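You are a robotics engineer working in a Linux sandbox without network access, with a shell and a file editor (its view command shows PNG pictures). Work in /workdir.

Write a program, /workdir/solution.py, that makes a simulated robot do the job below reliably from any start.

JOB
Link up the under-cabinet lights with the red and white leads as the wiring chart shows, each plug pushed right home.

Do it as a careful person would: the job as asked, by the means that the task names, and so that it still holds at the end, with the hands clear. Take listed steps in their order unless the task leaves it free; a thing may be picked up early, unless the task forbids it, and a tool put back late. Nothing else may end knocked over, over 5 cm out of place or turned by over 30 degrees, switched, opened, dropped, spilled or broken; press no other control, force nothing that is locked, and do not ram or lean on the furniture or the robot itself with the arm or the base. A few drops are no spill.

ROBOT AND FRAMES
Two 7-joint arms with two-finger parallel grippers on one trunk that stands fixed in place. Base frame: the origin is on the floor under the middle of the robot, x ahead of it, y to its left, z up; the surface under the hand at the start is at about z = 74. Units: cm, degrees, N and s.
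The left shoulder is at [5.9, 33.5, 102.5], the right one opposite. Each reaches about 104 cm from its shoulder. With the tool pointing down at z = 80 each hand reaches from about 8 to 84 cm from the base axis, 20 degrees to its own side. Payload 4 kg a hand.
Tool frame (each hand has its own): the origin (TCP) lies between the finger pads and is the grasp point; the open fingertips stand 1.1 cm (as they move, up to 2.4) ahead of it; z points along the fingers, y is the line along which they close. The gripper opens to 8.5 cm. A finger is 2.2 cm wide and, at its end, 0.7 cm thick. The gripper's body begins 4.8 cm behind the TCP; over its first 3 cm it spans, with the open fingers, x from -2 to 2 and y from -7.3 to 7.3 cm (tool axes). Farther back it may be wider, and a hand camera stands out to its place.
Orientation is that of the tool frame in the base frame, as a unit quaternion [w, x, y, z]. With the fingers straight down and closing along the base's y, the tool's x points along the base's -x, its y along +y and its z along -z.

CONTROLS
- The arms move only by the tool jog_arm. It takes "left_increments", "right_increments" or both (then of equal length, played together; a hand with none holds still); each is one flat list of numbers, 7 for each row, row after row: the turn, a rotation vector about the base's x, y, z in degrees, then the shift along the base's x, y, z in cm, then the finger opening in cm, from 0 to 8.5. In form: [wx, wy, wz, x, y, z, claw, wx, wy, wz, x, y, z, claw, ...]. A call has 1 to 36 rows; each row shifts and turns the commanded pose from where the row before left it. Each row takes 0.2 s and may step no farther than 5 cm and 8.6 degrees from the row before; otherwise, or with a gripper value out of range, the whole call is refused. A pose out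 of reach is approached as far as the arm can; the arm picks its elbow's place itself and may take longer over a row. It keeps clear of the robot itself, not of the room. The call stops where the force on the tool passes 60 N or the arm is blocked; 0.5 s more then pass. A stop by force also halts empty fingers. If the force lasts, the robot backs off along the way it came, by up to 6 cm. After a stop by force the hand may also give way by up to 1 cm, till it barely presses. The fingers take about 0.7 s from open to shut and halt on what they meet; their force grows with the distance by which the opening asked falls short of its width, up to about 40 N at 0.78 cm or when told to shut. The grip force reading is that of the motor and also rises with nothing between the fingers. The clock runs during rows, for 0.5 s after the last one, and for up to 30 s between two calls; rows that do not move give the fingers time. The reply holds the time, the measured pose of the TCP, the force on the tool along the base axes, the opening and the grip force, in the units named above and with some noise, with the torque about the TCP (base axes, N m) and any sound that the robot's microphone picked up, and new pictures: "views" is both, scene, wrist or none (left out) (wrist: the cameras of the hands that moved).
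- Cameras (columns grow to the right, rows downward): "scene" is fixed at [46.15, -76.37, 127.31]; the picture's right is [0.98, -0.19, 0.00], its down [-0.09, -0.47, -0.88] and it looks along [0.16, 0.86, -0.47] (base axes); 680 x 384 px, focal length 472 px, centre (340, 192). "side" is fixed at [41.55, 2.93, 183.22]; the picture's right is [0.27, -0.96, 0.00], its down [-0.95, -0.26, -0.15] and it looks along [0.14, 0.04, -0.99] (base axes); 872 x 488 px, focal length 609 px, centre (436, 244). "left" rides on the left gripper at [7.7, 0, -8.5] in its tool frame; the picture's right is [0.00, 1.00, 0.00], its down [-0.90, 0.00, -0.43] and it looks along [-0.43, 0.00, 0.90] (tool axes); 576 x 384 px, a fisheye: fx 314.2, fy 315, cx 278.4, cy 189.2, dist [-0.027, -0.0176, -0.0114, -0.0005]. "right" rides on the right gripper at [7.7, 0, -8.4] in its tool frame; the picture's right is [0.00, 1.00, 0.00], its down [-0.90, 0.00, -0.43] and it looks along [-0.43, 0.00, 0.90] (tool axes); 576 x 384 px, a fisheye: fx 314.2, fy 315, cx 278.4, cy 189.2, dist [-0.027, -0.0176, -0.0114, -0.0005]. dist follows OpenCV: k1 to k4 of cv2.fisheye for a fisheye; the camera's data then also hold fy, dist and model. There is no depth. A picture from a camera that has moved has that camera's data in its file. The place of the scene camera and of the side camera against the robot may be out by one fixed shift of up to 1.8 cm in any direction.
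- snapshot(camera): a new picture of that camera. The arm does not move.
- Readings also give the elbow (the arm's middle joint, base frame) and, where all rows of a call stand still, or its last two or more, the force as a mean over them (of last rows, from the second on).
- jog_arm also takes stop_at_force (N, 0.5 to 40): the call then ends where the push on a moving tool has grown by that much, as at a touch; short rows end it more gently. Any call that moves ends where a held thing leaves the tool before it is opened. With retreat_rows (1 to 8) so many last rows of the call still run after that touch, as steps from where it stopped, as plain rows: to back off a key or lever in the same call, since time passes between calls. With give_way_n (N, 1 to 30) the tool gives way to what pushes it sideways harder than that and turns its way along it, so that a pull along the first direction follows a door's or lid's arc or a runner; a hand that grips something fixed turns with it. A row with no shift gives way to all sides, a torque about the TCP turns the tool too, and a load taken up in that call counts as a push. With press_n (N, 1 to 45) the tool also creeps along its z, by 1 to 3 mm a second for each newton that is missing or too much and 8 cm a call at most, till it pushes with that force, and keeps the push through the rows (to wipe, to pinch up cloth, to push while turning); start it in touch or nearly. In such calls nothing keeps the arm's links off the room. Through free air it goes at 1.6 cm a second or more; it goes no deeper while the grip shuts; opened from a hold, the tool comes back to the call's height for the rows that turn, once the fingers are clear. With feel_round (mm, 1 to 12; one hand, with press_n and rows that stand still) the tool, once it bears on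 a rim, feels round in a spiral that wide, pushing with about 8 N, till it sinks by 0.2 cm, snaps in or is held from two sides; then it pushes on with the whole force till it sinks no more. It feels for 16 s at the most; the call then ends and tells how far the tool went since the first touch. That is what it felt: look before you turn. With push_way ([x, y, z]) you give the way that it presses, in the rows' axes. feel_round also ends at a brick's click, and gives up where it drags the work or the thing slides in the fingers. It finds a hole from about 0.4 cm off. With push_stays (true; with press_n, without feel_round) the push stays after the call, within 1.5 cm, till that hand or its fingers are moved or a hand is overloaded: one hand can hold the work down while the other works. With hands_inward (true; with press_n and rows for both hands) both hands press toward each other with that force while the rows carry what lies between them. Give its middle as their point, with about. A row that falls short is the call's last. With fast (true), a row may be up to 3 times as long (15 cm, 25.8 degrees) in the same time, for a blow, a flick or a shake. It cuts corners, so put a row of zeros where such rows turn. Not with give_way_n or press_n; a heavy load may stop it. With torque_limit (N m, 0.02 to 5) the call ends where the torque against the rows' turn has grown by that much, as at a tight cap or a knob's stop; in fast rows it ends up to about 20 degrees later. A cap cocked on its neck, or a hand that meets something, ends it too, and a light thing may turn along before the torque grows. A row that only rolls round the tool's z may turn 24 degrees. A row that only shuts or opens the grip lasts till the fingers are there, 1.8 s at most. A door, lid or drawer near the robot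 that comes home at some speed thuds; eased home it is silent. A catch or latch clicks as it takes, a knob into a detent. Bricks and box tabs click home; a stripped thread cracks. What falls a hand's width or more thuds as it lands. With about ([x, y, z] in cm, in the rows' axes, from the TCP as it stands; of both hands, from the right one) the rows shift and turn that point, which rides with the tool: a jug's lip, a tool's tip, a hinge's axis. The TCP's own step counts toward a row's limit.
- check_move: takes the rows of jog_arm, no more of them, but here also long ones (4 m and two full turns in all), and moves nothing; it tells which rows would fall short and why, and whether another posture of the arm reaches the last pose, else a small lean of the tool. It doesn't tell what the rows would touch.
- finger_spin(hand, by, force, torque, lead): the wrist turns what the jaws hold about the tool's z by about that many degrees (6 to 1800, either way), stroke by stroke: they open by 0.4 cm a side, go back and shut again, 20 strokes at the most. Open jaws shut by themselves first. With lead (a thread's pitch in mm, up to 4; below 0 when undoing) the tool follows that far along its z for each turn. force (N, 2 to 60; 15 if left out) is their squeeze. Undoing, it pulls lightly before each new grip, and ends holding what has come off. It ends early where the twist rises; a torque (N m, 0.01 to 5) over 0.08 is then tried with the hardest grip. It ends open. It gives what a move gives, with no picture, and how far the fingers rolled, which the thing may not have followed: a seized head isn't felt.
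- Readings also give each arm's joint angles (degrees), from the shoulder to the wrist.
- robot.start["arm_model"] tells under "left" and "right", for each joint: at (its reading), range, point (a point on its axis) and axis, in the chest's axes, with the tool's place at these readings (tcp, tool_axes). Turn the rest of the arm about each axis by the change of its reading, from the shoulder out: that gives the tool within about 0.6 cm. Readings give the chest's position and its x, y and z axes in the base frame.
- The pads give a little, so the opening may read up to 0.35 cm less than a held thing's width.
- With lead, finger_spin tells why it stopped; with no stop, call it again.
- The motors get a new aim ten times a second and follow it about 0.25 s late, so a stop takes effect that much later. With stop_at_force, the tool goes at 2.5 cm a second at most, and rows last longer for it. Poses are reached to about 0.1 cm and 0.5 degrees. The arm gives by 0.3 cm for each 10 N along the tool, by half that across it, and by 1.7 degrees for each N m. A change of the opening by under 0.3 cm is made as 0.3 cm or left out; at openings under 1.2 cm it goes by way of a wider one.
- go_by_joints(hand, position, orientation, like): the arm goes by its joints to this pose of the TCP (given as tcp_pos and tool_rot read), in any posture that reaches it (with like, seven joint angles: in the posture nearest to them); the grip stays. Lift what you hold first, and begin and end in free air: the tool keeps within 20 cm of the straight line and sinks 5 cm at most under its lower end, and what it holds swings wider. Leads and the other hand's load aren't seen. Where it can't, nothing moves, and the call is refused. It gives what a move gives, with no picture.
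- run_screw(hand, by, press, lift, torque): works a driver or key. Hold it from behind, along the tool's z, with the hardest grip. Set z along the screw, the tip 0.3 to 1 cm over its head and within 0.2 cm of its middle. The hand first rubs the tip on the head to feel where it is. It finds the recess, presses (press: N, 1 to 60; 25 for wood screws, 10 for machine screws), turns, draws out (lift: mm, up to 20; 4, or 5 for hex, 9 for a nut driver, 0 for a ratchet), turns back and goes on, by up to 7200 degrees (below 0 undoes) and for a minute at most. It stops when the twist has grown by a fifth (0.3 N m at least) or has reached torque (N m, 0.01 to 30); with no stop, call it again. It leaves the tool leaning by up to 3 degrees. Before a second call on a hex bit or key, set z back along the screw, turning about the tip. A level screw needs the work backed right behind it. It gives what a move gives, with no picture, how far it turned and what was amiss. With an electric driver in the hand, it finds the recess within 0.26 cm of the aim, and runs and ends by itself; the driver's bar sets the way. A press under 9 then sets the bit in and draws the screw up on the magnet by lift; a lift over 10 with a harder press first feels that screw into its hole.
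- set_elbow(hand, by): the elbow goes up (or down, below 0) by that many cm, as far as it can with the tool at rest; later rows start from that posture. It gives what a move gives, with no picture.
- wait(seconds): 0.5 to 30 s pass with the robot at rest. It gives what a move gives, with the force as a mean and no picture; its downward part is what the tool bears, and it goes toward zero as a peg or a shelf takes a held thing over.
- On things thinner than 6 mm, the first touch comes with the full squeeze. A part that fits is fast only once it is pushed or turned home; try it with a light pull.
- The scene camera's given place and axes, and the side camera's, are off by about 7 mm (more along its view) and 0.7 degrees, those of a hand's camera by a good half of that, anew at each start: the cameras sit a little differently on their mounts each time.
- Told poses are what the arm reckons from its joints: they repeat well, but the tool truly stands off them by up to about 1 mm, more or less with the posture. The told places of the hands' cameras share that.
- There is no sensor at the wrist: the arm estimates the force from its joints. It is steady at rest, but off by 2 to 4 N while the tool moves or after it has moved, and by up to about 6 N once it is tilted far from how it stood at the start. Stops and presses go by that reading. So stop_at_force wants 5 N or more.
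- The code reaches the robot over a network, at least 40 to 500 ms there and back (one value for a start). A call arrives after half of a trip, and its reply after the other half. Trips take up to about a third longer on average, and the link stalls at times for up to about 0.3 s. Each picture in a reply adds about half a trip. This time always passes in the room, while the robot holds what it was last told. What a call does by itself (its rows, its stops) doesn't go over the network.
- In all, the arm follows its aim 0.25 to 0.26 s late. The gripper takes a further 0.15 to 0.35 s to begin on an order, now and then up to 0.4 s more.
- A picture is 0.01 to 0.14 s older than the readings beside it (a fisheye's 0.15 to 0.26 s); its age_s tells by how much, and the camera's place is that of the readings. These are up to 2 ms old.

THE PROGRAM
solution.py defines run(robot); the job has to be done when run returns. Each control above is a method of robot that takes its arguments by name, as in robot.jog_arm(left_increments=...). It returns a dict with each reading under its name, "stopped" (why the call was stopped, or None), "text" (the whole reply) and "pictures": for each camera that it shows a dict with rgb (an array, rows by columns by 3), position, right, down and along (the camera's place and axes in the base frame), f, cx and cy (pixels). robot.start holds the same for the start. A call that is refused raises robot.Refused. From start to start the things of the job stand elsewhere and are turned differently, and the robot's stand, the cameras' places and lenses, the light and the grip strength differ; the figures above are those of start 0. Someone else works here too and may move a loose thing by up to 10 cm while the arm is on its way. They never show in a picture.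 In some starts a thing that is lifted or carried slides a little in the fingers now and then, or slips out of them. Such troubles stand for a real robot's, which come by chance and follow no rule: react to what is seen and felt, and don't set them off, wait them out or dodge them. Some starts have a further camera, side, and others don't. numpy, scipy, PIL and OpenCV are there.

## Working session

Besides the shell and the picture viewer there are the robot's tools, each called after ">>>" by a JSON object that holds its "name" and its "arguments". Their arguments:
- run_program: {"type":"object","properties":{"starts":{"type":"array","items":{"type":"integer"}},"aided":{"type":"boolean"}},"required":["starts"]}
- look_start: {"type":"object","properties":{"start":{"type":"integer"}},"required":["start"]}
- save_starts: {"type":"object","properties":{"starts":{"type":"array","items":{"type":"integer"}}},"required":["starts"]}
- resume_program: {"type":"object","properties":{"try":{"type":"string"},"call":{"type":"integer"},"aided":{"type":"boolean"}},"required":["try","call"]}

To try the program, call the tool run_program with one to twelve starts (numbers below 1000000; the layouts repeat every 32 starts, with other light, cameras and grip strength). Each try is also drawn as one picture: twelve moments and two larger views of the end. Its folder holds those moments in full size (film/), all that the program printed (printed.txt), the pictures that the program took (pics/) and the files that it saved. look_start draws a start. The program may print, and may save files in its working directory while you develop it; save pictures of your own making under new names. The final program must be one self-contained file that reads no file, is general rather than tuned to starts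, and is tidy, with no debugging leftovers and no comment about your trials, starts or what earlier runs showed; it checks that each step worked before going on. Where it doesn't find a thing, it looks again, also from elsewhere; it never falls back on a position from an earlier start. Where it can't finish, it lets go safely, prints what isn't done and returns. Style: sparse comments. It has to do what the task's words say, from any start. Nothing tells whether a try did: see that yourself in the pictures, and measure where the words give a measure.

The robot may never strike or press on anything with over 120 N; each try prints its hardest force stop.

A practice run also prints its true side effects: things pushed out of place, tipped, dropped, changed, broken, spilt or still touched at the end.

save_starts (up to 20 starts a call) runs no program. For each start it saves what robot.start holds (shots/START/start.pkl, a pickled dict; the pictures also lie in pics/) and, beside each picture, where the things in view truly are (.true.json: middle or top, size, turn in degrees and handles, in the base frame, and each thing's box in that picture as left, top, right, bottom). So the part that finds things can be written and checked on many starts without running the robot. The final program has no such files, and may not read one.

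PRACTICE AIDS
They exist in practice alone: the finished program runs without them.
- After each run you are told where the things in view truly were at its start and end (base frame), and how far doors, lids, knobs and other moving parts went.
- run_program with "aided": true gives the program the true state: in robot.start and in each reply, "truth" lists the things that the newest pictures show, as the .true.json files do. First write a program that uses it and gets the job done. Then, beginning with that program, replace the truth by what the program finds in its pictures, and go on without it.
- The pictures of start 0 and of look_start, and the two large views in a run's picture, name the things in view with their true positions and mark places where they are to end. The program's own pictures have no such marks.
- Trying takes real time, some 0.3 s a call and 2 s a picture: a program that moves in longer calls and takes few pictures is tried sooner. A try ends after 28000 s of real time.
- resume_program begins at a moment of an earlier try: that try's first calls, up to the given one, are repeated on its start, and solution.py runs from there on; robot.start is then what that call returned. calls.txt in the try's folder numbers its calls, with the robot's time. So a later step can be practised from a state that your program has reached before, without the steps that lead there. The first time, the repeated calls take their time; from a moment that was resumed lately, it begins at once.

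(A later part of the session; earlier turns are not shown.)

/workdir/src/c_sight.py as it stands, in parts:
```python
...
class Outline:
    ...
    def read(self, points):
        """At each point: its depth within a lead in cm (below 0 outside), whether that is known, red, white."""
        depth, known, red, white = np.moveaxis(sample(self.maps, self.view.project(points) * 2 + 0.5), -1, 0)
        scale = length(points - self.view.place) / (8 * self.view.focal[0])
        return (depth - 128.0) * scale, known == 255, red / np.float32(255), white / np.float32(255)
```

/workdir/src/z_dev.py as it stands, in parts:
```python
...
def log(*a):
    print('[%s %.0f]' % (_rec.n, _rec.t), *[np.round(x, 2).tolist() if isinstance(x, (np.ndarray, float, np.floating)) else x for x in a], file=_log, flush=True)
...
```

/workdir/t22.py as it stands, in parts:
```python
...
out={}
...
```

```bash
cd /workdir && cat src/h_job.py
```

```text
CAMERA = np.array([7.7, 0.0, -8.5])
# Camera stations for a survey: distance before the batten, height over the table, tilt.
STATIONS = ((30.0, 26.0, -8.0), (20.0, 25.0, -8.0), (10.0, 23.0, -6.0))
SAG = 0.1
# The length of cord that a turn back takes up; a tighter one springs open and flings the plug.
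LOOP = 9.0
MOST_STEPS, MOST_REVIEWS = 80, 5


class Job:
    def __init__(self, robot):
        self.arms = {hand: Arm(robot, hand) for hand in SIDE}
        self.batten, self.sight, self.table = None, None, TABLE_GUESS
        self.loose, self.seated = [], {}
        self.surveys, self.reviews, self.checked = 0, 0, False

    # Getting about

    def route(self, arm, goal):
        safe = self.table + 11.0
        up = [shifted(p, (safe - p[2]) * UP) if p[2] < safe - 0.5 else None for p in (arm.aim, goal)]
        return [p for p in (*up, goal) if p is not None]

    def travel(self, arm, goal, **how):
        """Go over the leads to a pose. If a cord has caught on the fingers, give it slack, shake it off and go on."""
        for _ in range(3):
            start = shifted(arm.aim, max(self.table + 11 - arm.aim[2], 0) * UP)
            arrived = arm.go(*self.route(arm, goal), **how)
            if not arm.reply['stopped']:
                break
            log('UNHOOK')
            slack = pose(self.batten.at(7, self.batten.offset(start[:3]), 7) if self.batten else start[:3])
            shakes = ((0, 20), (60, 0), (0, -20), (0, 0))
            arm.go(*(pose(slack[:3], yaw * SIDE[arm.hand], 0, roll) for yaw, roll in shakes), claw=OPEN)
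        return arrived

    def unwind(self, arm):
        """Bring an arm whose joints are near their limits into the usual posture, high over the table."""
        for x, y, z in ((44, 34, 34), (38, 44, 42), (50, 30, 44)):
            if arm.awkward():
                high = pose([x, y * SIDE[arm.hand], self.table + z], 20 * SIDE[arm.hand])
                arm.go(high)
                arm.change_posture(high)

    def park(self, arm):
        if not arm.parked:
            self.travel(arm, pose([50, 45 * SIDE[arm.hand], self.table + 21]))
            arm.parked = True

    def use(self, hand):
        self.park(self.arms['left' if hand == 'right' else 'right'])
        return self.arms[hand]

    # Looking

    def find_batten(self):
        for x, y, z in ((55, 22, 22), (50, 30, 28), (58, 16, 25)):
            views = []
            for hand, arm in self.arms.items():
                self.travel(arm, pose([x, y * SIDE[hand], self.table + z]), claw=OPEN, look=True)
                views.append(arm.view())
            guesses = guess_batten(views)
            views = [view for hand in SIDE for view in self.socket_views(hand, guesses[0])] if guesses else []
            for guess in guesses:
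                batten, mounts, counts = calibrate(views, guess)
                log('batten', batten.middle, batten.yaw, counts)
                if min(counts.values()) >= 18:
                    self.batten, self.table = batten, batten.table
                    for hand, arm in self.arms.items():
                        arm.mount = mounts[hand]
                    return True
        return False

    def socket_views(self, hand, batten):
        arm, side = self.use(hand), SIDE[hand]
        for back, aside, up, yaw, tilt, roll in ((7, 0, 4, 0, 15, 0), (9, 0, 7, 35, 15, 0), (9, 0, 7, -20, 15, 0),
                                                 (4, 0, 8, 0, -5, 0), (9, 0, 7, 0, 30, 0), (9, -3, 8, 0, 15, 20),
                                                 (9, 3, 8, 0, 15, -20)):
            arm.go(pose(batten.at(back, 2 + 18 * side + aside, up), batten.yaw + side * yaw, tilt, roll), look=True)
            yield arm.view()

    def station(self, arm, back, along, height, tilt):
        """The pose that puts the camera there, turned outward and then drawn back until it is in easy reach."""
        for k in range(20):
            yaw = self.batten.yaw + SIDE[arm.hand] * min(10 * k, 80)
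            camera = self.batten.at(back + 1.5 * max(k - 8, 0), along, height - SOCKET_HEIGHT)
            at = pose(camera - tool(yaw, tilt) @ CAMERA, yaw, tilt)
            if arm.ease(at) > 1.8:
                break
        return at

    def look(self, stations):
        """Take a picture from each station: distance before the batten, along it, height over the table, tilt."""
        sides = [self.batten.at(back, along)[1] for back, along, _, _ in stations]
        main = 'left' if np.mean(sides) > 0 else 'right'
        self.sight, outlines = None, []
        for hand in sorted(SIDE, key=lambda hand: hand == main):
            arm = self.arms[hand]
            own = [self.station(arm, *s) for s, y in zip(stations, sides) if (SIDE[main] * y > -9) == (hand == main)]
            if own and length(own[0][:2] - arm.aim[:2]) > length(own[-1][:2] - arm.aim[:2]):
                own.reverse()
            for goal in own:
                self.travel(self.use(hand), goal, claw=OPEN, step=4.9, look=True)
                outlines.append(arm.outline(self.batten))
        self.sight = Sight(outlines, self.batten)
        log('SIGHT', len(outlines), snapshot(self))

    def survey(self, low=-44, high=44):
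        """Look over a stretch of the table, from other places each time, and note the plugs; returns the doubtful ones."""
        self.surveys += 1
        spots = np.linspace(low - 11, high + 11, max(int((high - low + 22) / 5.0) + 1, 8))
        limits = np.array([-58, 58]) - self.batten.middle[1]
        stations = itertools.islice(itertools.cycle(STATIONS), self.surveys % 3, None)
        self.look([(back, along, *rest) for along, (back, *rest) in zip(np.clip(spots, *limits), stations)])
        return self.note(self.batten.at(33, low - 6), self.batten.at(0.5, high + 6))

    def inspect(self, plug):
        """Look closely at one plug; whether it was found again."""
        gap, along = self.batten.gap(plug.centre), self.batten.offset(plug.centre)
        stations = []
        for back, aside in ((2, -13), (12, -3), (3, 0), (-4, 5), (2, 13)):
            back = max(back, 8.5 - gap)
            stations.append((gap + back, along + aside, 22, max(np.degrees(np.arctan2(back, 22)) - 15, -15)))
        self.look(stations)
        self.note(self.batten.at(gap + 5, along - 6), self.batten.at(max(gap - 6, 0.5), along + 6))
        return plug in self.loose and plug.fresh

    def note(self, corner, opposite):
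        """Bring the lists of plugs up to date with those now seen between two corners; returns the doubtful ones."""
        for plug in [plug for plug in self.seated.values() if self.sight.lacks(plug)]:
            log('UNSEATED', plug.socket)
            self.unseat(plug)
        low, high = np.minimum(corner, opposite), np.maximum(corner, opposite)
        low[2], high[2] = self.table + 0.65, self.table + 6.5
        old, doubts = self.loose, self.sight.plugs(low, high, self.seated.values())
        found = [plug for plug, doubt in doubts.items() if doubt < 0.36 or any(plug.apart(was) < 0.8 for was in old)]
        gone = [self.sight.lacks(plug) for plug in old]
        costs = np.full((len(old), len(found)), 1e3)
        for (i, was), (j, now) in itertools.product(enumerate(old), enumerate(found)):
            if was.colour == now.colour and (gone[i] or was.apart(now) < 3):
                costs[i, j] = np.sqrt(was.apart(now) + 0.5)
        matches = {i: j for i, j in zip(*linear_sum_assignment(costs)) if costs[i, j] < 1e3}
        self.loose = [plug for j, plug in enumerate(found) if j not in matches.values()]
        for i, plug in enumerate(old):
            plug.fresh = i in matches
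            if plug.fresh:
                plug.put(found[matches[i]].centre, found[matches[i]].axes)
            if plug.fresh or not (gone[i] or any(other.distance(plug.centre) < 0.3 for other in found)):
                self.loose.append(plug)
        log('found', [(p.colour[0], *np.round([*p.centre[:2], p.centre[2] - self.table, p.yaw, p.cost], 2).tolist()) for p in sorted(found, key=lambda p: -p.centre[1])], 'gone', sum(gone), 'loose', len(self.loose), 'TALLY' if not self.tally() else '', 'doubtful', [(*np.round(p.centre[:2], 1).tolist(), round(float(d), 2)) for p, d in doubts.items() if p not in found])
        return [plug for plug in doubts if plug not in found]

    def seat(self, plug, name):
        home = seated_plug(self.batten, name)
        plug.put(home.centre, home.axes, sure=True)
        plug.socket, self.seated[name] = name, plug
        self.loose.remove(plug)

    def unseat(self, plug):
        self.loose.append(self.seated.pop(plug.socket))
        plug.socket, plug.fault, plug.presses = None, None, 0

    def waiting(self):
        """The plugs that are in while the socket at the other end of their link is empty."""
        return [plug for name, plug in self.seated.items() if OTHER_END[name] not in self.seated]

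    def missing(self, colour):
        known = [plug.colour for plug in (*self.loose, *self.seated.values())]
        return list(COLOUR.values()).count(colour) - known.count(colour)

    def tally(self):
        return not self.missing('red') and not self.missing('white')

    def pair(self, colour):
        ends = [plug for plug in self.loose + self.waiting() if plug.colour == colour]
        pair_up(ends, self.sight, self.loose)
        log('pairs', [(*np.round(p.centre[:2], 1).tolist(), ends.index(p.mate) if p.mate in ends else None, round(float(min(p.trust, 99)))) for p in ends])

    def take_stock(self):
        self.survey()
        for plug in self.survey() if not self.tally() else ():
            if self.missing(plug.colour) > 0:
                self.loose.append(plug)
        for colour in ('red', 'white'):
            self.pair(colour)

    def follow(self, colour):
        """Look over all unfinished leads of a colour and trace their cords."""
        alongs = [self.batten.offset(plug.centre) for plug in self.loose + self.waiting() if plug.colour == colour]
        self.survey(min(alongs), max(alongs))
        if self.tally():
            self.pair(colour)
        else:
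            self.take_stock()

    def review(self):
        """With every socket filled: whether each plug is home and each cord leads where the chart says."""
        self.reviews += 1
        self.look([(5, along, 23, -12) for along in np.arange(-42, 43, 6)])
        log('OUT', np.array([self.sight.stands_out(self.seated[name]) for name in SOCKETS]))
        # A red plug shows a little larger than a white one, and plugs side by side share the cameras' error.
        outs = {name: self.sight.stands_out(plug) - 0.04 * (plug.colour == 'red') for name, plug in self.seated.items()}
        for name, plug in list(self.seated.items()):
            nearest = sorted(SOCKETS, key=lambda other: abs(SOCKETS[other] - SOCKETS[name]))[:5]
            if self.sight.lacks(plug):
                self.unseat(plug)
            elif outs[name] > (0.15 if plug.presses < 2 else 0.4):
                plug.fault = 'out'
            elif outs[name] > np.median([outs[other] for other in nearest]) + 0.065 and not plug.presses and self.reviews < 3:
                plug.fault = 'proud'
        if self.loose:
            self.take_stock()
        if not self.complete():
            return False
        self.survey()
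        for colour in ('red', 'white'):
            pair_up([plug for plug in self.seated.values() if plug.colour == colour], self.sight, [])
        log('WIRING', [(a, self.seated[a].mate.socket, round(float(min(self.seated[a].trust, 99)))) for _, a, b in CHART if a in self.seated and self.seated[a].mate])
        for _, first, second in CHART if self.complete() else ():
            plug = self.seated[second]
            plug.fault = 'stray' if plug.mate.socket != first and plug.trust > 8 else None
        return self.complete()

    def complete(self):
        return len(self.seated) == len(SOCKETS) and not any(plug.fault for plug in self.seated.values())

    # Handling

    def take(self, grip, plug=None):
        """Come down and shut. With a plug: only if it still lies there, and whether it is held, with nothing else."""
        arm = self.use(grip.arm.hand)
        log('TAKE', arm.hand, grip.at, 'open', grip.opening, 'cost', grip.cost, 'lean', grip.lean, 'flip', grip.flip, 'slide' if grip.slide is not None else '')
        if not self.travel(arm, grip.above(), claw=grip.opening, look=True):
            return False
        if plug is not None:
            plug.misses += 1
            if not Sight([arm.outline(self.batten)], self.batten).shows(plug):
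                log('NOT THERE')
                return False
        arm.go(grip.above(5.5), still=0)
        arm.go(grip.at, step=0.5, loaded=True, stop_at_force=10)
        if length(arm.pose[:3] - grip.at[:3]) < 0.3:
            arm.go(claw=SHUT, still=5, loaded=True)
            if plug is None or arm.holds_plug() and (arm.width < PLUG_WIDTH + 0.22 or grip.cost < 0.6):
                return True
            arm.go(claw=grip.opening, still=3, loaded=True)
        log('MISSED')
        arm.go(grip.above(), step=2)
        return False

    def pick_up(self, grip, plug):
        """Take a loose plug and draw its barrel out from under any cord that lies over it."""
        if not self.take(grip, plug):
            return False
        # A plug that rests on an edge is held across its corners, and its middle is as much higher as it is wider.
        grip.offset += max(self.table + grip.arm.width / 2 - plug.centre[2], 0) * UP @ grip.arm.axes
        if grip.slide is not None:
            grip.arm.go(shifted(grip.arm.aim, grip.slide), step=0.4, stop_at_force=10)
        return True

    def carry(self, grip, start, goal):
        """The way over the plugs that are in and over their cords."""
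        height = self.table + 9.0 + min(0.12 * length(goal[:2] - start[:2]), 3.0) - grip.offset[2] + 2.2
        out, back = (max(gap - self.batten.gap(p[:3]), 0) * self.batten.into for gap, p in ((6, start), (5.5, goal)))
        return [shifted(start, 1.5 * UP - out), shifted(start, (height - start[2]) * UP - out),
                shifted(goal, (height - goal[2]) * UP - back)]

    def before(self, grip, name, back):
        return grip.holding(self.batten.at(PLUG_LENGTH / 2 + back, SOCKETS[name], SAG), self.batten.yaw)

    def short_of_home(self, grip):
        return self.batten.gap(grip.held()) - PLUG_LENGTH / 2

    def push(self, grip, force):
        """Push the held plug straight in, up to a force, and ease off; whether it snapped home."""
        arm, into = grip.arm, self.batten.into
        if not arm.holds_plug():
            return False
        arm.heard('snap')
        reach = self.short_of_home(grip) + 0.09 * force
        arm.go(shifted(arm.aim, reach * into), step=0.15, still=2, loaded=True, stop_at_force=force)
        if not arm.reply['stopped']:
            arm.go(shifted(arm.aim, ((arm.pose - arm.aim)[:3] @ into - 0.1) * into), step=0.5, still=2, loaded=True)
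        log('pushed', force, self.short_of_home(grip))
        return arm.heard('snap')

    def feel(self, grip):
        """Feel round for the hole, then set the plug straight again; whether it snapped home."""
        arm = grip.arm
        arm.go(still=2, loaded=True, press_n=11, feel_round=7, push_way=[float(value) for value in self.batten.into])
        log('FELT', self.short_of_home(grip))
        barrel = grip.held() + 2 * heading(arm.pose[3])
        arm.go(grip.holding(barrel - 2.05 * self.batten.into, self.batten.yaw), step=0.2, loaded=True)
        return arm.heard('snap')

    def plug_in(self, grip, name):
        """From just before a socket, push the held plug right home; whether it snapped in."""
        grip.arm.go(self.before(grip, name, 1.4), step=0.3, still=2)
        snapped = self.push(grip, 18)
        if not snapped and grip.arm.holds_plug() and self.short_of_home(grip) > 0.7:
            snapped = self.feel(grip)
        return self.push(grip, 30) or snapped or self.push(grip, 40)

    def settle(self, grip):
        """Push once more with a light grip, in which a plug that went in cocked comes flat against its socket; let go."""
        if grip.arm.holds_plug():
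            grip.arm.go(claw=grip.arm.width - 0.12, still=4, loaded=True)
            self.push(grip, 24)
        grip.arm.let_go()

    def insert(self, grip, name):
        """Carry the held plug to a socket, unless it snags or slips on the way, and plug it in."""
        arm, ready = grip.arm, self.before(grip, name, 1.8)
        arrived = arm.go(*self.carry(grip, arm.aim, ready), ready, step=1.5, stop_at_force=12)
        log('SNAG' if not arrived else 'carried')
        return arrived and arm.holds_plug() and self.plug_in(grip, name)

    def take_seated(self, plug):
        """Grip a plug that is in a socket, squarely; the grip, or None."""
        self.inspect(plug)
        if plug.socket is None:
            return None
        standing = Plug(plug.colour, plug.centre - np.clip(self.sight.stands_out(plug), 0, 1) * plug.way, plug.axes)
        others = [other for other in self.seated.values() if other is not plug]
        square = [grip for grip in plug_grips(standing, self.sight, others, self.arms.values())
                  if abs(wrap(grip.at[3] - plug.yaw)) < 1 and abs((grip.at[:3] - plug.centre) @ self.batten.along) < 0.1]
        grip = self.first_in_reach(square, lambda grip: [shifted(grip.at, 2.2 * self.batten.into)])
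        return grip if grip is not None and self.take(grip, standing) else None

    def redo(self, plug):
        """Push a plug that was tugged at or stands out right home; lay it down if it won't go or doesn't belong there."""
        log('REDO', plug.socket, plug.fault)
        fault, plug.fault = plug.fault, None
        plug.presses += fault in ('out', 'proud')
        grip = self.take_seated(plug)
        if grip is None:
            return
        home = fault != 'stray' and (self.push(grip, 30) or fault != 'out')
        if not home:
            grip.arm.go(shifted(grip.arm.aim, -3 * self.batten.into), step=0.2, loaded=True)
            home = not grip.arm.holds_plug() or fault == 'out' and self.plug_in(grip, plug.socket)
        if home:
            self.settle(grip)
        else:
            self.unseat(plug)
            self.put_down(grip, plug, plug.centre - 7 * plug.way)

    def other_cords(self, plug):
        return [other.cord for other in self.loose if other.cord is not None and plug not in (other, other.mate)]

    def free_spots(self, plug, wish):
        """Places on the table for a plug, the best first: clear of other things and near the wished one."""
        backs, alongs = np.meshgrid(np.arange(7, 20.6, 1.5), np.arange(-42, 42.1, 1.5))
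        spots = self.batten.at(backs.reshape(-1, 1), alongs.reshape(-1, 1), PLUG_WIDTH / 2 - SOCKET_HEIGHT)
        things = [other.spine for other in self.loose if other is not plug] + self.other_cords(plug)
        for name, other in self.seated.items():
            end = self.seated.get(OTHER_END[name])
            things.append(likely_cord(other, end) if end else other.tail - np.arange(14)[:, None] * other.way)
        room = cKDTree(np.concatenate(things + [[self.batten.middle]])[:, :2]).query(spots[:, :2])[0]
        costs = 0.12 * length((spots - wish)[:, :2]) + np.maximum(5.5 - room, 0) ** 2 / 4 + 9 * (np.abs(spots[:, 1]) > 48)
        if plug.mate is not None:
            costs += np.maximum(length(spots - plug.mate.centre) - 26, 0)
        return spots[np.argsort(costs)]

    def put_down(self, grip, plug, wish):
        arm = grip.arm
        if arm.holds_plug() and self.batten.gap(grip.held()) < 3.5:
            arm.go(shifted(arm.aim, -2 * self.batten.into), step=0.3, loaded=True)
        if arm.holds_plug():
            goals = (grip.holding(spot, self.batten.yaw) for spot in self.free_spots(plug, wish)[:150:3])
            goals = (goal for goal in goals if arm.ease(goal) > 1 and arm.reaches(*self.carry(grip, arm.aim, goal), goal))
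            origin = grip.at if self.batten.gap(grip.at[:3]) > 4 else shifted(grip.at, -8 * self.batten.into - 3 * UP)
            goal = next(goals, origin)
            log('PUT', goal)
            arm.go(*self.carry(grip, arm.aim, goal), shifted(goal, 2.5 * UP), step=1.5, stop_at_force=20)
            arm.go(shifted(arm.aim, (goal[2] - arm.aim[2]) * UP), step=0.4, loaded=True, stop_at_force=6)
        if arm.holds_plug():
            plug.put(grip.held(), turn('z', arm.pose[3] - grip.flip), sure=True)
        log('DROPPED' if not arm.holds_plug() else 'down')
        arm.let_go(3.0)

    def nudge(self, plug, grip, way):
        """Take a plug and slide it into the clear, without lifting it against the cords above it."""
        plug.nudges += 1
        log('NUDGE', plug.centre, way[-1][:3] - grip.at[:3], grip.cost)
        if self.take(grip, plug):
            grip.arm.go(*way, step=0.4, stop_at_force=9)
            plug.put(grip.held(), plug.axes, sure=True)
            grip.arm.let_go(2.6)

    def pinches(self, plug, cord):
        return cord_grips(cord, self.sight, self.other_cords(plug), self.seated.values(), self.arms.values())

    def haul(self, grips, way):
        """Pinch a cord and take it along a way; whether that could be done."""
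        grip = self.first_in_reach(grips, way)
        log('HAUL', grip and grip.cost, grip and way(grip)[-1])
        if grip is None or not self.take(grip):
            return False
        grip.arm.go(*way(grip), step=0.5, stop_at_force=10)
        grip.arm.let_go(2.0)
        return True

    def drag(self, plug, trails):
        """Move a plug into the clear by its own cord: along the table, or the next time lifted."""
        plug.drags, plug.misses = plug.drags + 1, 0
        way = heading(plug.yaw)
        shifts = (self.free_spots(plug, plug.centre - 5 * way) - plug.centre) * [1, 1, 0]
        fitting = (length(shifts) > 3.5) & (-shifts @ way > 0.45 * length(shifts))
        shift = shifts[fitting][0] if fitting.any() else -4 * way

        def pull(grip):
            trail = trails[grip] + length(plug.centre - plug.tail)
            end = plug.centre + shift * (1 + trail / length(shift))
            if plug.mate.socket:
                out = end - plug.mate.tail
                end = plug.mate.tail + out * np.clip((CORD_LENGTH - trails[grip] - LOOP) / length(out), 0.6, 1)
            end += max(self.batten.gap(end) - 26, 0) * self.batten.into
            goal = grip.holding(np.r_[end[:2], self.table + 0.8], np.degrees(np.arctan2(-shift[1], -shift[0])))
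            goal[3] = grip.at[3] + np.clip(wrap(goal[3] - grip.at[3]), -30, 30)
            lift = 0.8 if plug.drags % 2 else min(trail + 1, 9)
            back = shifted(grip.at, lift * UP - 2.5 * heading(grip.at[3] - grip.flip))
            above = shifted(goal, max(lift, 2) * UP - 0.4 * lift * shift / length(shift))
            return [shifted(grip.at, 0.6 * UP), back, above, goal]

        log('DRAG', plug.centre, shift)
        if self.haul(trails, pull):
            plug.put(plug.centre + shift, plug.axes, sure=True)

    def reel_in(self, end):
        """Swing a cord in toward the batten, to bring into view the plug on its far end, which may hang off the table."""
        def swing(grip):
            out = (grip.at[:3] - end.tail) * [1, 1, 0]
            bearing = np.degrees(np.arccos(np.clip((self.batten.gap(end.tail) - 11) / length(out), -0.9, 0.9)))
            now = np.degrees(np.arctan2(out[1], out[0]))
            angle = (self.batten.yaw - np.copysign(bearing, end.centre[1])) % 360 - now % 360
            return [grip.at + pose(0.9 * turn('z', part * angle) @ out - out + lift * UP, part * angle)
                    for part, lift in ((0, 3), (0.3, 6), (0.7, 6), (1, 4), (1, 1.5))]

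        log('REEL', end.centre, end.cord[:41][-1])
        self.haul(self.pinches(end, end.cord[:41][::-1]), swing)

    def free(self, plug, grips):
        """Get a crowded plug clear, by its body or by its cord, whichever is easier to get at and less tried."""
        shift = clear_shift(plug, self.sight)
        slide = lambda grip: [shifted(grip.at, 0.3 * UP), shifted(grip.at, shift + 0.3 * UP), shifted(grip.at, shift)]
        grip = self.first_in_reach(grips, slide)
        by_body = np.inf if grip is None else grip.cost + plug.nudges
        if by_body > 1.2:
            self.follow(plug.colour)
            if plug not in self.loose:
                return
            trails = {} if plug.cord is None else self.pinches(plug, plug.cord)
            by_cord = min((pinch.cost for pinch in trails), default=np.inf) + plug.drags + 0.8
            log('by body', by_body, 'by cord', by_cord)
            if by_cord <= by_body:
                self.drag(plug, trails)
                return
        self.nudge(plug, grip, slide(grip))

    def search(self, plug):
        """Look everywhere for a plug that wasn't found; if it still can't be seen, move its cord."""
        if plug in self.loose:
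            plug.misses += 1
        self.take_stock()
        for end in self.loose + self.waiting():
            if end.cord is not None and (end.mate.colour is None or end.mate is plug and plug.misses > 1):
                self.reel_in(end)
                self.take_stock()
                break

    def first_in_reach(self, grips, beyond):
        """The best of these grips for which the arm can do the taking and the moves that follow."""
        ranks = {}
        for grip in grips:
            ease = min(grip.arm.ease(at) for at in (grip.at, *beyond(grip)))
            if ease > 0.5:
                ranks[grip] = grip.cost + 0.2 * grip.arm.parked + 0.15 * max(2.5 - ease, 0)
        asked = set()
        for grip in sorted(ranks, key=ranks.get):
            kind = grip.arm, round(grip.at[3]), grip.lean
            if kind not in asked and len(asked) < 24:
                asked.add(kind)
                arm = self.use(grip.arm.hand)
                if arm.reaches(*self.route(arm, grip.above()), grip.at, *beyond(grip)):
                    return grip
        return None

    def connect(self, plug, name):
        """One go at getting a plug into a socket; where that can't be done at once, move it to a better place."""
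        grips = plug_grips(plug, self.sight, self.seated.values(), self.arms.values()) if plug.misses < 2 else []
        log('CONNECT', name, plug.centre, plug.yaw, np.degrees(plug.way[2]), 'best', min((g.cost for g in grips), default=None), 'covered' if grips and grips[0].covered else '')
        clear = [grip for grip in grips if grip.cost + 2 * grip.covered < 1.2 + 0.5 * max(plug.nudges + plug.drags - 2, 0)]
        to_socket = lambda grip: [*self.carry(grip, grip.at, self.before(grip, name, 1.8)), self.before(grip, name, -1.5)]
        direct = self.first_in_reach([grip for grip in clear if not grip.flip], to_socket)
        grip = direct or self.first_in_reach(clear, lambda grip: [])
        if grip is None:
            self.free(plug, grips)
        elif self.pick_up(grip, plug):
            if direct and self.insert(grip, name):
                self.settle(grip)
                self.seat(plug, name)
                log('SEATED', name, True)
                return
            wish, side = self.batten.at(13, SOCKETS[name]), SIDE[grip.arm.hand]
            wish[1] = side * max(side * wish[1], -6)
            self.put_down(grip, plug, plug.centre - 3 * plug.way if direct else wish)

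    def step(self):
        log('STEP', save(self))
        if any(arm.tugged for arm in self.arms.values()):
            log('TUGGED')
            for plug in self.seated.values():
                plug.fault = plug.fault or 'tugged'
        for arm in self.arms.values():
            arm.tugged = False
        amiss = [plug for plug in self.seated.values() if plug.fault and (plug.fault != 'tugged' or not self.loose)]
        if amiss:
            self.redo(amiss[0])
            return
        if self.complete():
            self.checked = self.review()
            return
        if self.waiting():
            self.follow(self.waiting()[0].colour)
        if self.waiting():
            plug, name = self.waiting()[0].mate, OTHER_END[self.waiting()[0].socket]
        else:
            plug, name = next_lead(self.loose, self.seated, self.batten)
        if plug in self.loose and self.inspect(plug):
            self.connect(plug, name)
        else:
            self.search(plug)

    def work(self):
        for arm in self.arms.values():
            self.unwind(arm)
        if not self.find_batten():
            print('The batten with the sockets was not found.')
            return
        self.take_stock()
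        for _ in range(MOST_STEPS):
            if not self.checked and self.reviews < MOST_REVIEWS:
                self.step()

    def withdraw(self):
        for arm in self.arms.values():
            if arm.claw < PLUG_WIDTH:
                if self.batten.gap(arm.aim[:3]) > 4:
                    arm.go(shifted(arm.aim, (self.table + 3.2 - arm.aim[2]) * UP), step=0.4, loaded=True, stop_at_force=6)
                arm.let_go()
            self.park(arm)


def run(robot):
    job = Job(robot)
    try:
        job.work()
    except robot.Refused as refusal:
        print('A move was refused:', refusal)
    job.withdraw()
    amiss = [name for name in SOCKETS if name not in job.seated or job.seated[name].fault]
    if job.checked:
        print('All seven leads are plugged in as the chart shows.')
    elif amiss:
        print('Not done: the right plug is not home in', ', '.join(amiss))
    else:
        print('Not done: every socket has a plug, but the last check of them was not passed.')
```

```bash
cd /workdir && cat src/e_arm.py src/z_dev.py ev.sh pm.py
```

```text
OPEN, SHUT = 8.5, 0.0
# Joint angles of either arm, with the elbow up and out, that leave it room to move over the table.
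POSTURE = (-38.0, 26.0, -58.0, 86.0, 22.0, 82.0, 140.0)


def pose(point, yaw=0.0, tilt=0.0, roll=0.0):
    return np.r_[point, yaw, tilt, roll]


def shifted(start, shift):
    return start + np.r_[shift, 0, 0, 0]


def own_yaw(hand, yaw):
    """The same heading within the wrist's range, which lies mostly to the hand's own side."""
    return wrap(yaw - 70 * SIDE[hand]) + 70 * SIDE[hand]


class Arm:
    """Poses are x, y, z, yaw, tilt, roll; aim is the commanded one, from which the next increments count."""

    def __init__(self, robot, hand):
        self.robot, self.hand = robot, hand
        self.mount, self.claw, self.parked, self.tugged, self.sounds = np.zeros(6), OPEN, False, False, ''
        model = robot.start['arm_model'][hand]
        shoulder, elbow, wrist = np.array(model['point'])[1::2]
        self.shoulder = robot.start['chest position'] + shoulder @ np.array(robot.start['chest axes'])
        self.span, self.hand_length = length(elbow - shoulder) + length(wrist - elbow), length(wrist - model['tcp'])
        self.read(robot.start)
        self.aim = self.pose

    def read(self, reply):
        self.reply = reply
        w, x, y, z = reply[self.hand + '_tool_rot']
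        self.axes = Rotation.from_quat([x, y, z, w]).as_matrix()
        yaw, roll, tilt = Rotation.from_matrix(self.axes @ DOWN).as_euler('ZXY', degrees=True)
        self.pose = pose(reply[self.hand + '_tcp_pos'], own_yaw(self.hand, yaw), -tilt, roll)
        self.width = reply[self.hand + '_gripper_width']
        self.force = np.array(reply[self.hand + '_ft_force'])

    def rows(self, poses, step, swing):
        rows, last = [], self.aim
        for goal in poses:
            count = int(max(length(goal[:3] - last[:3]) / step, np.abs(goal[3:] - last[3:]).sum() / swing)) + 1
            for here in np.linspace(last, goal, count + 1)[1:]:
                spin = Rotation.from_matrix(tool(*here[3:]) @ tool(*last[3:]).T).as_rotvec(degrees=True)
                rows.append([*spin, *(here[:3] - last[:3]), self.claw])
                last = here
        return rows

    def flat(self, rows):
        return {self.hand + '_increments': [float(value) for row in rows for value in row]}

    def ease(self, at):
        """Roughly how many cm a pose lies within reach, by the stretch of the arm and the turn of the wrist."""
        out = at[:3] - self.hand_length * tool(*at[3:])[:, 2] - self.shoulder
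        slack, side = self.span - length(out), SIDE[self.hand]
        least_yaw = side * np.degrees(np.arctan2(out[1], out[0])) - 11 * np.sqrt(max(slack, 0))
        return min(slack, (side * at[3] - least_yaw) / 6 + 0.5, (205 - side * at[3]) / 6)

    def reaches(self, *poses):
        try:
            return 'every row is in reach' in self.robot.check_move(**self.flat(self.rows(poses, 25, 45)))['text']
        except self.robot.Refused:
            return False

    def go(self, *poses, claw=None, step=4.0, still=1, look=False, loaded=False, **how):
        """Move through the poses; False if the move was stopped or fell short."""
        self.claw = self.claw if claw is None else claw
        self.parked = False
        rows = self.rows(poses, step, 7.5) + [[0] * 6 + [self.claw]] * (4 if look else still)
        while rows:
            now, rows = rows[:36], rows[36:]
            self.read(self.robot.jog_arm(**self.flat(now), views='wrist' if look else 'none', **how))
            self.sounds += ''.join(line for line in self.reply['text'].splitlines() if line.startswith('heard'))
            if self.reply['stopped']:
                break
        goal = poses[-1] if poses else self.aim
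        off = max(length(self.pose[:3] - goal[:3]), 0.15 * np.abs(self.pose[3:] - goal[3:]).max())
        log(self.hand, 'go', goal, 'off', self.pose - goal, 'F', self.force, 'w', self.width, how or '', [l[:110] for l in self.reply['text'].splitlines() if not l.startswith(('left_', 'right_', 'chest', 'time', 'left joints', 'right joints', 'Pictures', 'stops so'))] or '')
        self.tugged |= not loaded and bool(self.reply['stopped'] or length(self.force) > 9)
        lost = self.reply['stopped'] or 'press_n' in how or (not loaded and off > (0.06 if look or still > 1 else 0.3))
        self.aim = self.pose if lost else goal
        return not self.reply['stopped'] and off < 0.5

    def holds_plug(self):
        return PLUG_WIDTH - 0.22 < self.width < 1.5 * PLUG_WIDTH

    def let_go(self, opening=2.3):
        self.go(claw=opening, still=4, loaded=True)
        self.go(shifted(self.aim, -2 * self.axes[:, 2]), step=1, still=0, loaded=True)
        self.go(shifted(self.aim, -5 * self.axes[:, 2]), step=2.5, still=2)

    def awkward(self):
        return np.abs(np.subtract(self.reply[self.hand + '_joint angles'], POSTURE)).max() > 60

    def change_posture(self, at):
        x, y, z, w = Rotation.from_matrix(tool(*at[3:])).as_quat().tolist()
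        try:
            self.read(self.robot.go_by_joints(hand=self.hand, position=at[:3].tolist(), orientation=[w, x, y, z],
                                              like=list(POSTURE)))
        except self.robot.Refused as refusal:
            print('The', self.hand, 'arm could not change its posture:', refusal)
        log('POSTURE', self.hand, self.reply[self.hand + '_joint angles'], self.pose - at, self.reply['stopped'], self.reply['time'])
        self.aim = self.pose

    def view(self):
        picture = self.reply['pictures'].get(self.hand) or self.robot.snapshot(camera=self.hand)['pictures'][self.hand]
        return View(picture, self.hand, self.mount)

    def outline(self, batten):
        return Outline(self.view(), batten, self.pose[:3], self.axes, self.width)

    def heard(self, sound):
        """Whether this sound came since it was last asked for."""
        came, self.sounds = sound in self.sounds, self.sounds.replace(sound, '')
        return came


import pickle as _pk, time as _tm
class _Rec:
    """Development only: records every call."""
    def __init__(s, robot):
        s._r = robot; s.start = robot.start; s.Refused = robot.Refused; s._f = open('rec.pkl', 'wb'); s.n = 0; s.t = 0
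        s._put('start', {}, robot.start)
    def _put(s, name, k, r):
        if isinstance(r, dict):
            r = dict(r); r['pictures'] = {c: {a: b for a, b in p.items() if a != 'rgb'} for c, p in (r.get('pictures') or {}).items()}
        _pk.dump((s.n, name, k, r), s._f); s._f.flush()
    def __getattr__(s, name):
        def call(**k):
            s.n += 1
            try: r = getattr(s._r, name)(**k)
            except s.Refused as e:
                s._put(name, k, 'refused: %s' % e); raise
            s._put(name, k, r); s.t = r.get('time', s.t); return r
        return call
_log = open('log.txt', 'w'); _rec = None
def log(*a):
    print('[%s %.0f]' % (_rec.n, _rec.t), *[np.round(x, 2).tolist() if isinstance(x, (np.ndarray, float, np.floating)) else x for x in a], file=_log, flush=True)
def snapshot(job):
    import copy
    _pk.dump((_rec.n, [(o.view.told[0], o.view.hand) for o in job.sight.outlines], np.r_[job.batten.middle, job.batten.yaw], {h: a.mount for h, a in job.arms.items()},
              [(p.colour, p.centre, p.axes, p.socket) for p in (*job.loose, *job.seated.values())]), _sf); _sf.flush()
    return ''
_sf = open('sights.pkl', 'wb')
_jf = open('jobs.pkl', 'wb')
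def save(job):
    plugs = [*job.loose, *job.seated.values()]
    rows = [{k: (plugs.index(v) if v in plugs else None) if k == 'mate' else v for k, v in p.__dict__.items()} for p in plugs]
    arms = {h: {k: v for k, v in a.__dict__.items() if k not in ('robot', 'reply')} for h, a in job.arms.items()}
    _pk.dump((_rec.n, rows, arms, np.r_[job.batten.middle, job.batten.yaw], job.surveys), _jf); _jf.flush()
    return ''
_run = run
def run(robot):
    global _rec
    _rec = _Rec(robot)
    try: _run(_rec)
    except Exception:
        import traceback; log(traceback.format_exc()); print(traceback.format_exc()[-600:])
#!/bin/bash
# ev.sh RUN [starts]: compact event summary
r=$1; shift
for d in $(if [ $# = 0 ]; then ls -d runs/${r}_start*; else for s in "$@"; do echo runs/${r}_start$s; done; fi); do
python - $d <<'P'
import sys,re
L=open(sys.argv[1]+'/log.txt').read().split('\n');out=[]
for l in L:
    m=re.match(r'\[(\d+) \d+\] (.*)',l)
    if not m:
        if 'Error' in l: out.append(l)
        continue
    n,t=m.groups()
    if t.startswith('SEATED'): out.append('.' if 'True' in t else f'{n}:nosnap')
    elif re.match('REEL|NUDGE|UNHOOK|TUGGED|DRAG|PUT|REDO|SNAG|PRESS|UNPLUG|UNSEATED|MISSED|NOT THERE|NO CORD|DROPPED|FELT',t): out.append(f' {n}:'+(t[:9] if t.startswith('FELT') else 'DRAG0' if t.startswith('DRAG') and t.endswith('None') else t.split(' [')[0].replace(' ','_'))+' ')
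    elif 'TALLY' in t: out.append(f' {n}:T ')
    elif 'heard: pop' in t: out.append(f' {n}:pop ')
    elif 'thud' in t: out.append(f' {n}:thud ')
    elif 'left the tool' in t: out.append(f' {n}:slip ')
    elif 'blocked' in t: out.append(f' {n}:blocked ')
    elif t.startswith('OUT'): v=eval(t[4:]);out.append(f' OUT {min(v)}..{max(v)}')
    elif t.startswith('WIRING'):
        v=eval(t[7:]);ok=[b for a,b,c in v]==['sensor IN','dimmer IN','splitter IN','light A','light B','light C','light D'];out.append(f' WIRING {"ok" if ok else v} {min(c for a,b,c in v)}')
print(sys.argv[1][5:],L[-2].split(']')[0]+']',re.sub(' +',' ',''.join(out)))
P
done
"pm.py RUN COLS SCALE calls(n, a-b, n:cam)... [crop=x0,y0,x1,y1]"
import sys,rec,cv2
from mont import mont
R=rec.load(sys.argv[1],False);fs=[];ls=[];crop=None
for a in sys.argv[4:]:
    if a.startswith('crop='):crop=list(map(int,a[5:].split(',')));continue
    n,_,c=a.partition(':')
    lo,_,hi=n.partition('-')
    for k in range(int(lo),int(hi or lo)+1):
        if k in R and isinstance(R[k][2],dict):
          for cam,p in R[k][2]['pictures'].items():
            if (cam==c if c else cam in('left','right')) and 'file' in p: fs.append(cv2.imread(p['file']));ls.append(f'{k} {cam}')
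if crop:fs=[f[crop[1]:crop[3],crop[0]:crop[2]] for f in fs]
mont(fs,int(sys.argv[2]),'v/a.png',float(sys.argv[3]),ls)
```

```bash
cd /workdir && ls runs/029_start218 && grep -n -i -B12 -A6 'slip\|left the tool' runs/029_start218/log.txt | cut -c1-260 | head -80
```

```text
calls.txt
film
film.png
jobs.pkl
log.txt
pics
printed.txt
rec.pkl
sights.pkl
solution.py
372-[255 702] left go [59.55, 14.34, 83.57, -16.24, 7.0, 0.0] off [0.01, 0.02, 0.04, -0.13, -0.14, -0.17] F [0.9, 0.4, 2.2] w 2.39  
373-[256 704] left go [59.72, 14.28, 82.08, -16.24, 7.0, 0.0] off [0.05, -0.02, 0.06, -0.13, -0.25, -0.19] F [0.6, 0.6, 1.3] w 2.39  
374-[257 707] left go [60.37, 14.1, 76.62, -16.24, 7.0, 0.0] off [0.0, -0.08, 0.1, -0.13, -0.25, -0.19] F [0.3, -0.6, 1.9] w 2.39 {'stop_at_force': 10} 
375-[258 709] left go [60.37, 14.1, 76.62, -16.24, 7.0, 0.0] off [0.01, -0.07, 0.12, -0.13, -0.14, -0.17] F [0.6, -0.7, 2.3] w 1.27  
376-[259 717] left go [68.82, 16.43, 80.17, -0.21, 7.0, 0.0] off [-0.01, 0.01, 0.06, -0.15, -0.12, -0.21] F [-0.4, 0.1, 1.5] w 1.27 {'stop_at_force': 12} 
377-[259 717] carried
378-[260 719] left go [69.22, 16.43, 80.17, -0.21, 7.0, 0.0] off [0.02, -0.01, 0.12, -0.15, -0.12, -0.21] F [-0.8, -0.5, 1.9] w 1.27  
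379-[261 723] left go [72.25, 16.41, 80.29, -0.36, 6.88, -0.21] off [-1.6, 0.06, -0.08, 0.24, -0.46, 0.1] F [-1.4, -0.7, 0.6] w 1.27 {'stop_at_force': 18} ['heard: snap', 'stopped in row 18 (left hand): the force on the tool changed by as much as was asked; th
380-[261 723] pushed 18 -0.01
381-[262 726] left go [73.34, 16.46, 80.21, -0.12, 6.42, -0.11] off [-2.67, 0.01, -0.01, -0.01, -0.46, -0.11] F [-3.8, 0.2, 1.1] w 1.33 {'stop_at_force': 30} ['stopped in row 11 (left hand): the force on the tool changed by as much as was asked; the commanded 
382-[262 726] pushed 30 -0.01
383-[263 728] left go [70.67, 16.47, 80.2, -0.13, 5.96, -0.22] off [0.02, 0.0, 0.02, -0.0, 0.11, 0.0] F [-0.6, -0.8, 1.1] w 1.33  
384:[264 729] left go [72.8, 16.46, 80.2, -0.13, 5.96, -0.22] off [-1.77, -0.0, 0.07, 0.03, 0.69, 0.46] F [-1.8, -0.3, 1.0] w 1.33 {'stop_at_force': 24} ['stopped in row 3 (left hand): the held thing left the tool; the commanded pose is now the measured one']
385-[264 729] pushed 24 -0.39
386-[265 731] left go [71.03, 16.46, 80.27, -0.1, 6.65, 0.24] off [0.0, -0.01, 0.0, 0.0, 0.0, 0.0] F [0.0, -1.4, 0.8] w 2.31  
387-[266 732] left go [70.8, 16.45, 82.26, -0.1, 6.65, 0.24] off [0.0, 0.03, -0.02, 0.0, 0.0, 0.0] F [0.4, -1.4, 1.4] w 2.31  
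388-[267 734] left go [70.22, 16.43, 87.22, -0.1, 6.65, 0.24] off [0.06, 0.01, 0.01, 0.0, 0.11, 0.0] F [-0.2, -1.5, 1.0] w 2.31  
389-[267 734] SEATED dimmer OUT True
390-[267 734] STEP 
```

```bash
cd /workdir && cat > t30.py <<'E'
import sys,re,glob
for d in sorted(glob.glob(f'runs/{sys.argv[1]}_start*')):
    L=open(d+'/log.txt').read().split('\n');out=[]
    for i,l in enumerate(L):
        if 'pushed 24' in l:
            v=float(l.split()[-1]); prev=' '.join(L[i-2:i])
            w=re.findall(r' w ([\d.]+)',prev)
            k='slip' if 'left the tool' in L[i-1] else 'F' if 'changed by as much' in L[i-1] else 'end'
            out.append(f'{v:+.2f}{k[0]}')
    print(d[5:],' '.join(out))
E
python t30.py 029; sed -n '1,3p' runs/029_start218/calls.txt; grep -n '^26[0-5]' runs/029_start218/calls.txt | cut -c1-250
```

```text
029_start185 -0.55F -0.27F -0.14F -0.15F -0.04F -0.19F -0.54F -0.54F -1.10e -0.16F -0.22F -0.34F -0.52F -0.51F
029_start198 -0.56F -0.55F -0.59F -0.32F -0.30F -0.42F -0.26F -0.50F -0.59F -0.61F -0.58F -0.63F -0.61F -0.61F
029_start200 +0.01F -0.15F -0.67F -0.55F -0.23F -0.04F -0.21F -0.50F -0.00F -0.06F -0.12F -0.16F -0.08F -0.15F
029_start205 -0.52F -0.50F -0.49F -0.49F -0.49F -0.14F -0.50F -0.53F -0.46F -0.48F -0.51F -0.52F -0.45F -0.49F
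029_start206 -0.25F -0.27F -0.33F -0.10F -0.64F -0.30F -0.18F -0.21F -0.34F -0.22F -0.51F -0.20F -0.41F -0.19F
029_start210 -0.46F -0.47F -0.43F -0.60F -0.53F -0.48F -0.51F -0.50F -0.47F -1.18e -0.44F -0.41F -0.47F -0.42F
029_start211 -0.51F -0.54F -0.52F -0.26F -0.51F -0.50F -0.44F -0.53F -0.20F -0.52F -0.55F -0.38F -0.45F -0.44F -0.25F -0.46F -0.55F -0.34F -0.51F -0.21F -0.23F -0.52F -0.50F -0.08F -0.22F
029_start212 -0.37F -0.64F -0.65F -0.67F -0.61F -0.25F -0.61F -0.61F -0.56F -0.31F -0.63F -0.39F -0.57F -0.55F -0.61F -0.25F -0.62F -0.65F -0.62F -0.29F -0.38F -0.14F -0.57F -0.57F -0.60F
029_start218 -0.64F -0.62F -1.05e -0.67F -0.24F -0.29F -0.76F -0.29F -0.39s -0.24F -0.81F -0.41F -0.44F -0.80F -0.60F -0.76F
029_start223 -0.67F -0.70F -0.23F -0.15F -0.65F -0.54F -0.40s -0.21F -0.60F +0.08F -0.05F -0.59F -0.21s -0.58F -0.05F -0.22F -0.02F -0.15F -0.32F -0.04F -0.20F -0.31F -0.15F -0.30F -0.32F -0.30F -0.53F -0.58F -0.55F
1 1.8 s jog_arm
2 3.9 s jog_arm
3 9.2 s jog_arm
260:260 718.6 s jog_arm
261:261 722.9 s jog_arm
262:262 725.8 s jog_arm
263:263 728.1 s jog_arm
264:264 729.0 s jog_arm
265:265 730.7 s jog_arm
```

```bash
cd /workdir && for s in 185 210 218; do grep -n -B9 -A2 'pushed 24 -1' runs/029_start$s/log.txt | cut -c1-220; echo; done; cat src/a_base.py | sed -n 1,60p
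```

```text
388-[267 756] carried
389-[268 757] right go [68.25, -15.32, 80.6, 0.13, 24.0, 0.0] off [-0.16, -0.06, -0.02, 0.12, 0.01, 0.06] F [-0.7, -1.5, 0.9] w 1.33  
390-[269 761] right go [71.27, -15.37, 80.58, 0.25, 24.01, 0.06] off [-2.09, 0.07, -0.03, -0.02, -0.47, -0.11] F [-0.4, -1.8, -1.5] w 1.33 {'stop_at_force': 18} ['heard: snap', 'stopped in row 15 (right hand): the force 
391-[269 761] pushed 18 0.49
392-[270 764] right go [72.37, -15.29, 80.55, 0.22, 23.54, -0.05] off [-3.1, -0.01, -0.1, 0.31, -0.47, -0.18] F [-2.4, -0.7, 0.4] w 1.33 {'stop_at_force': 30} ['stopped in row 12 (right hand): the force on the tool chang
393-[270 764] pushed 30 0.42
394-[271 765] right go [69.27, -15.3, 80.45, 0.54, 23.07, -0.23] off [-0.03, 0.01, 0.16, -0.18, 0.72, 0.27] F [0.2, -0.1, 0.3] w 1.33  
395-[272 770] right go [71.85, -15.29, 80.45, 0.54, 23.07, -0.23] off [-1.04, -0.01, 0.13, -0.36, -0.22, -0.04] F [-20.8, -3.0, 7.5] w 1.27 {'stop_at_force': 24} 
396-[273 772] right go [70.71, -15.3, 80.45, 0.54, 23.07, -0.23] off [0.05, -0.02, 0.09, -0.31, 0.83, 0.18] F [3.8, 0.2, -0.5] w 1.27  
397:[273 772] pushed 24 -1.1
398-[274 774] right go [70.71, -15.3, 80.45, 0.54, 23.07, -0.23] off [-0.06, -0.07, 0.1, -0.31, 0.83, 0.18] F [0.7, 0.7, 0.4] w 2.27  
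399-[275 775] right go [69.9, -15.3, 82.28, 0.54, 23.07, -0.23] off [-0.04, -0.04, 0.06, -0.31, 0.83, 0.18] F [-1.1, -0.5, -0.1] w 2.27  

493-[344 964] carried
494-[345 966] right go [68.17, -16.91, 80.4, 0.16, 24.0, 0.0] off [-0.05, 0.05, -0.1, -0.07, 0.13, -0.14] F [-2.0, -0.6, -1.5] w 1.28  
495-[346 969] right go [71.18, -16.85, 80.3, 0.09, 24.13, -0.14] off [-2.03, 0.03, 0.01, -0.11, -0.34, 0.02] F [-2.5, -0.4, -2.1] w 1.28 {'stop_at_force': 18} ['stopped in row 14 (right hand): the force on the tool chang
496-[346 969] pushed 18 0.42
497-[347 973] right go [72.27, -16.81, 80.31, -0.02, 23.79, -0.11] off [-2.61, -0.02, -0.06, 0.23, -0.72, -0.05] F [-3.8, 1.1, -0.7] w 1.28 {'stop_at_force': 30} ['heard: snap', 'stopped in row 14 (right hand): the force
498-[347 973] pushed 30 -0.06
499-[348 975] right go [69.66, -16.83, 80.25, 0.2, 23.07, -0.16] off [0.02, -0.04, 0.12, 0.05, 0.83, 0.22] F [-0.6, 0.0, -1.1] w 1.28  
500-[349 978] right go [71.71, -16.82, 80.25, 0.2, 23.07, -0.16] off [-0.92, -0.01, -0.11, -0.11, -0.22, 0.02] F [-22.1, -3.3, 2.4] w 1.28 {'stop_at_force': 24} 
501-[350 980] right go [70.69, -16.83, 80.25, 0.2, 23.07, -0.16] off [0.07, -0.01, -0.14, -0.04, 0.58, 0.36] F [-3.2, 0.8, -1.5] w 1.28  
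502:[350 980] pushed 24 -1.18
503-[351 982] right go [70.69, -16.83, 80.25, 0.2, 23.07, -0.16] off [0.09, 0.03, 0.13, 0.02, 0.94, 0.11] F [-3.8, 1.0, -3.3] w 2.32  
504-[352 983] right go [69.88, -16.83, 82.08, 0.2, 23.07, -0.16] off [0.11, -0.07, 0.11, -0.0, 1.06, -0.0] F [-0.2, 0.2, -2.0] w 2.32  

146-[102 297] carried
147-[103 298] left go [67.97, 25.23, 80.52, -0.21, 24.0, 0.0] off [-0.02, 0.06, 0.01, -0.02, 0.01, 0.05] F [-0.8, 0.5, 1.2] w 1.27  
148-[104 302] left go [70.99, 25.28, 80.53, -0.22, 24.01, 0.05] off [-1.65, -0.01, -0.13, -0.02, -0.36, -0.11] F [-2.2, 0.1, -0.3] w 1.27 {'stop_at_force': 18} ['heard: snap', 'stopped in row 18 (left hand): the force on
149-[104 302] pushed 18 0.04
150-[105 306] left go [72.08, 25.26, 80.4, -0.25, 23.65, -0.07] off [-2.4, -0.01, -0.05, -0.02, -1.51, 0.47] F [-0.4, 0.2, 0.7] w 1.27 {'stop_at_force': 30} ['stopped in row 15 (left hand): the force on the tool changed 
151-[105 306] pushed 30 -0.23
152-[106 308] left go [69.68, 25.25, 80.35, -0.27, 22.15, 0.4] off [0.0, 0.0, -0.1, 0.0, 0.0, 0.0] F [0.1, 0.2, 1.3] w 1.33  
153-[107 312] left go [71.61, 25.24, 80.35, -0.27, 22.15, 0.4] off [-1.08, 0.03, -0.25, 0.02, -1.53, 0.11] F [-20.6, 2.0, 5.0] w 1.33 {'stop_at_force': 24} 
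154-[108 313] left go [70.43, 25.25, 80.35, -0.27, 22.15, 0.4] off [0.08, 0.0, -0.32, -0.0, -0.36, -0.0] F [3.7, 0.3, 1.3] w 1.27  
155:[108 313] pushed 24 -1.05
156-[109 315] left go [70.43, 25.25, 80.35, -0.27, 22.15, 0.4] off [0.0, -0.02, -0.07, 0.02, 0.11, 0.11] F [1.4, 0.1, 1.8] w 2.31  
157-[110 316] left go [69.67, 25.23, 82.2, -0.27, 22.15, 0.4] off [-0.08, 0.06, -0.09, 0.14, 0.11, 0.09] F [0.6, 0.1, 1.5] w 2.31  

"""Wire up the under-cabinet lights: find the batten and the leads with the hand cameras, then plug in each lead."""
import functools
import itertools

import cv2
import numpy as np
from scipy import ndimage
from scipy.optimize import least_squares, linear_sum_assignment
from scipy.spatial import cKDTree
from scipy.spatial.transform import Rotation

# Sockets from left to right, with their distance along the batten from its middle (cm).
SOCKETS = {
    'driver OUT': 33.95, 'sensor IN': 28.25, 'sensor OUT': 24.65, 'dimmer IN': 19.45, 'dimmer OUT': 15.85,
    'light A': 9.25, 'light B': 1.25, 'splitter 1': -5.15, 'splitter 2': -8.75, 'splitter IN': -12.35,
    'splitter 3': -15.95, 'splitter 4': -19.55, 'light C': -25.95, 'light D': -33.95,
}
SOCKET_HEIGHT = 4.1
LABEL_HEIGHT, LABEL_WIDTH, LABEL_PROUD = 1.6, 2.8, 0.35
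TABLE_GUESS = 74.0

UP = np.array([0.0, 0.0, 1.0])
DOWN = np.diag([-1.0, 1.0, -1.0])
SIDE = {'left': 1, 'right': -1}


def turn(axis, degrees):
    return Rotation.from_euler(axis, degrees, degrees=True).as_matrix()


def tool(yaw, tilt=0.0, roll=0.0):
    """Fingers down, leaning forward by tilt, with the camera behind them as seen along yaw."""
    return turn('z', yaw) @ turn('x', roll) @ turn('y', -tilt) @ DOWN


def heading(yaw):
    return np.array([np.cos(np.radians(yaw)), np.sin(np.radians(yaw)), 0.0])


def wrap(degrees):
    return (degrees + 180.0) % 360.0 - 180.0


def length(v):
    return np.linalg.norm(v, axis=-1)


class View:
    """A fisheye picture of a hand camera; mount is the correction of its told place."""

    def __init__(self, picture, hand, mount):
        self.rgb = np.ascontiguousarray(picture['rgb'])
        self.hand = hand
        self.size = np.array(self.rgb.shape[1::-1])
        self.focal = np.array([picture['f'], picture.get('fy', picture['f'])])
        self.centre = np.array([picture['cx'], picture['cy']])
        self.dist = np.array(picture.get('dist', np.zeros(4)))
        u, _, v = np.linalg.svd(np.array([picture['right'], picture['down'], picture['along']], float))
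        self.told = np.array(picture['position'], float), u @ v
        self.remount(mount)
```

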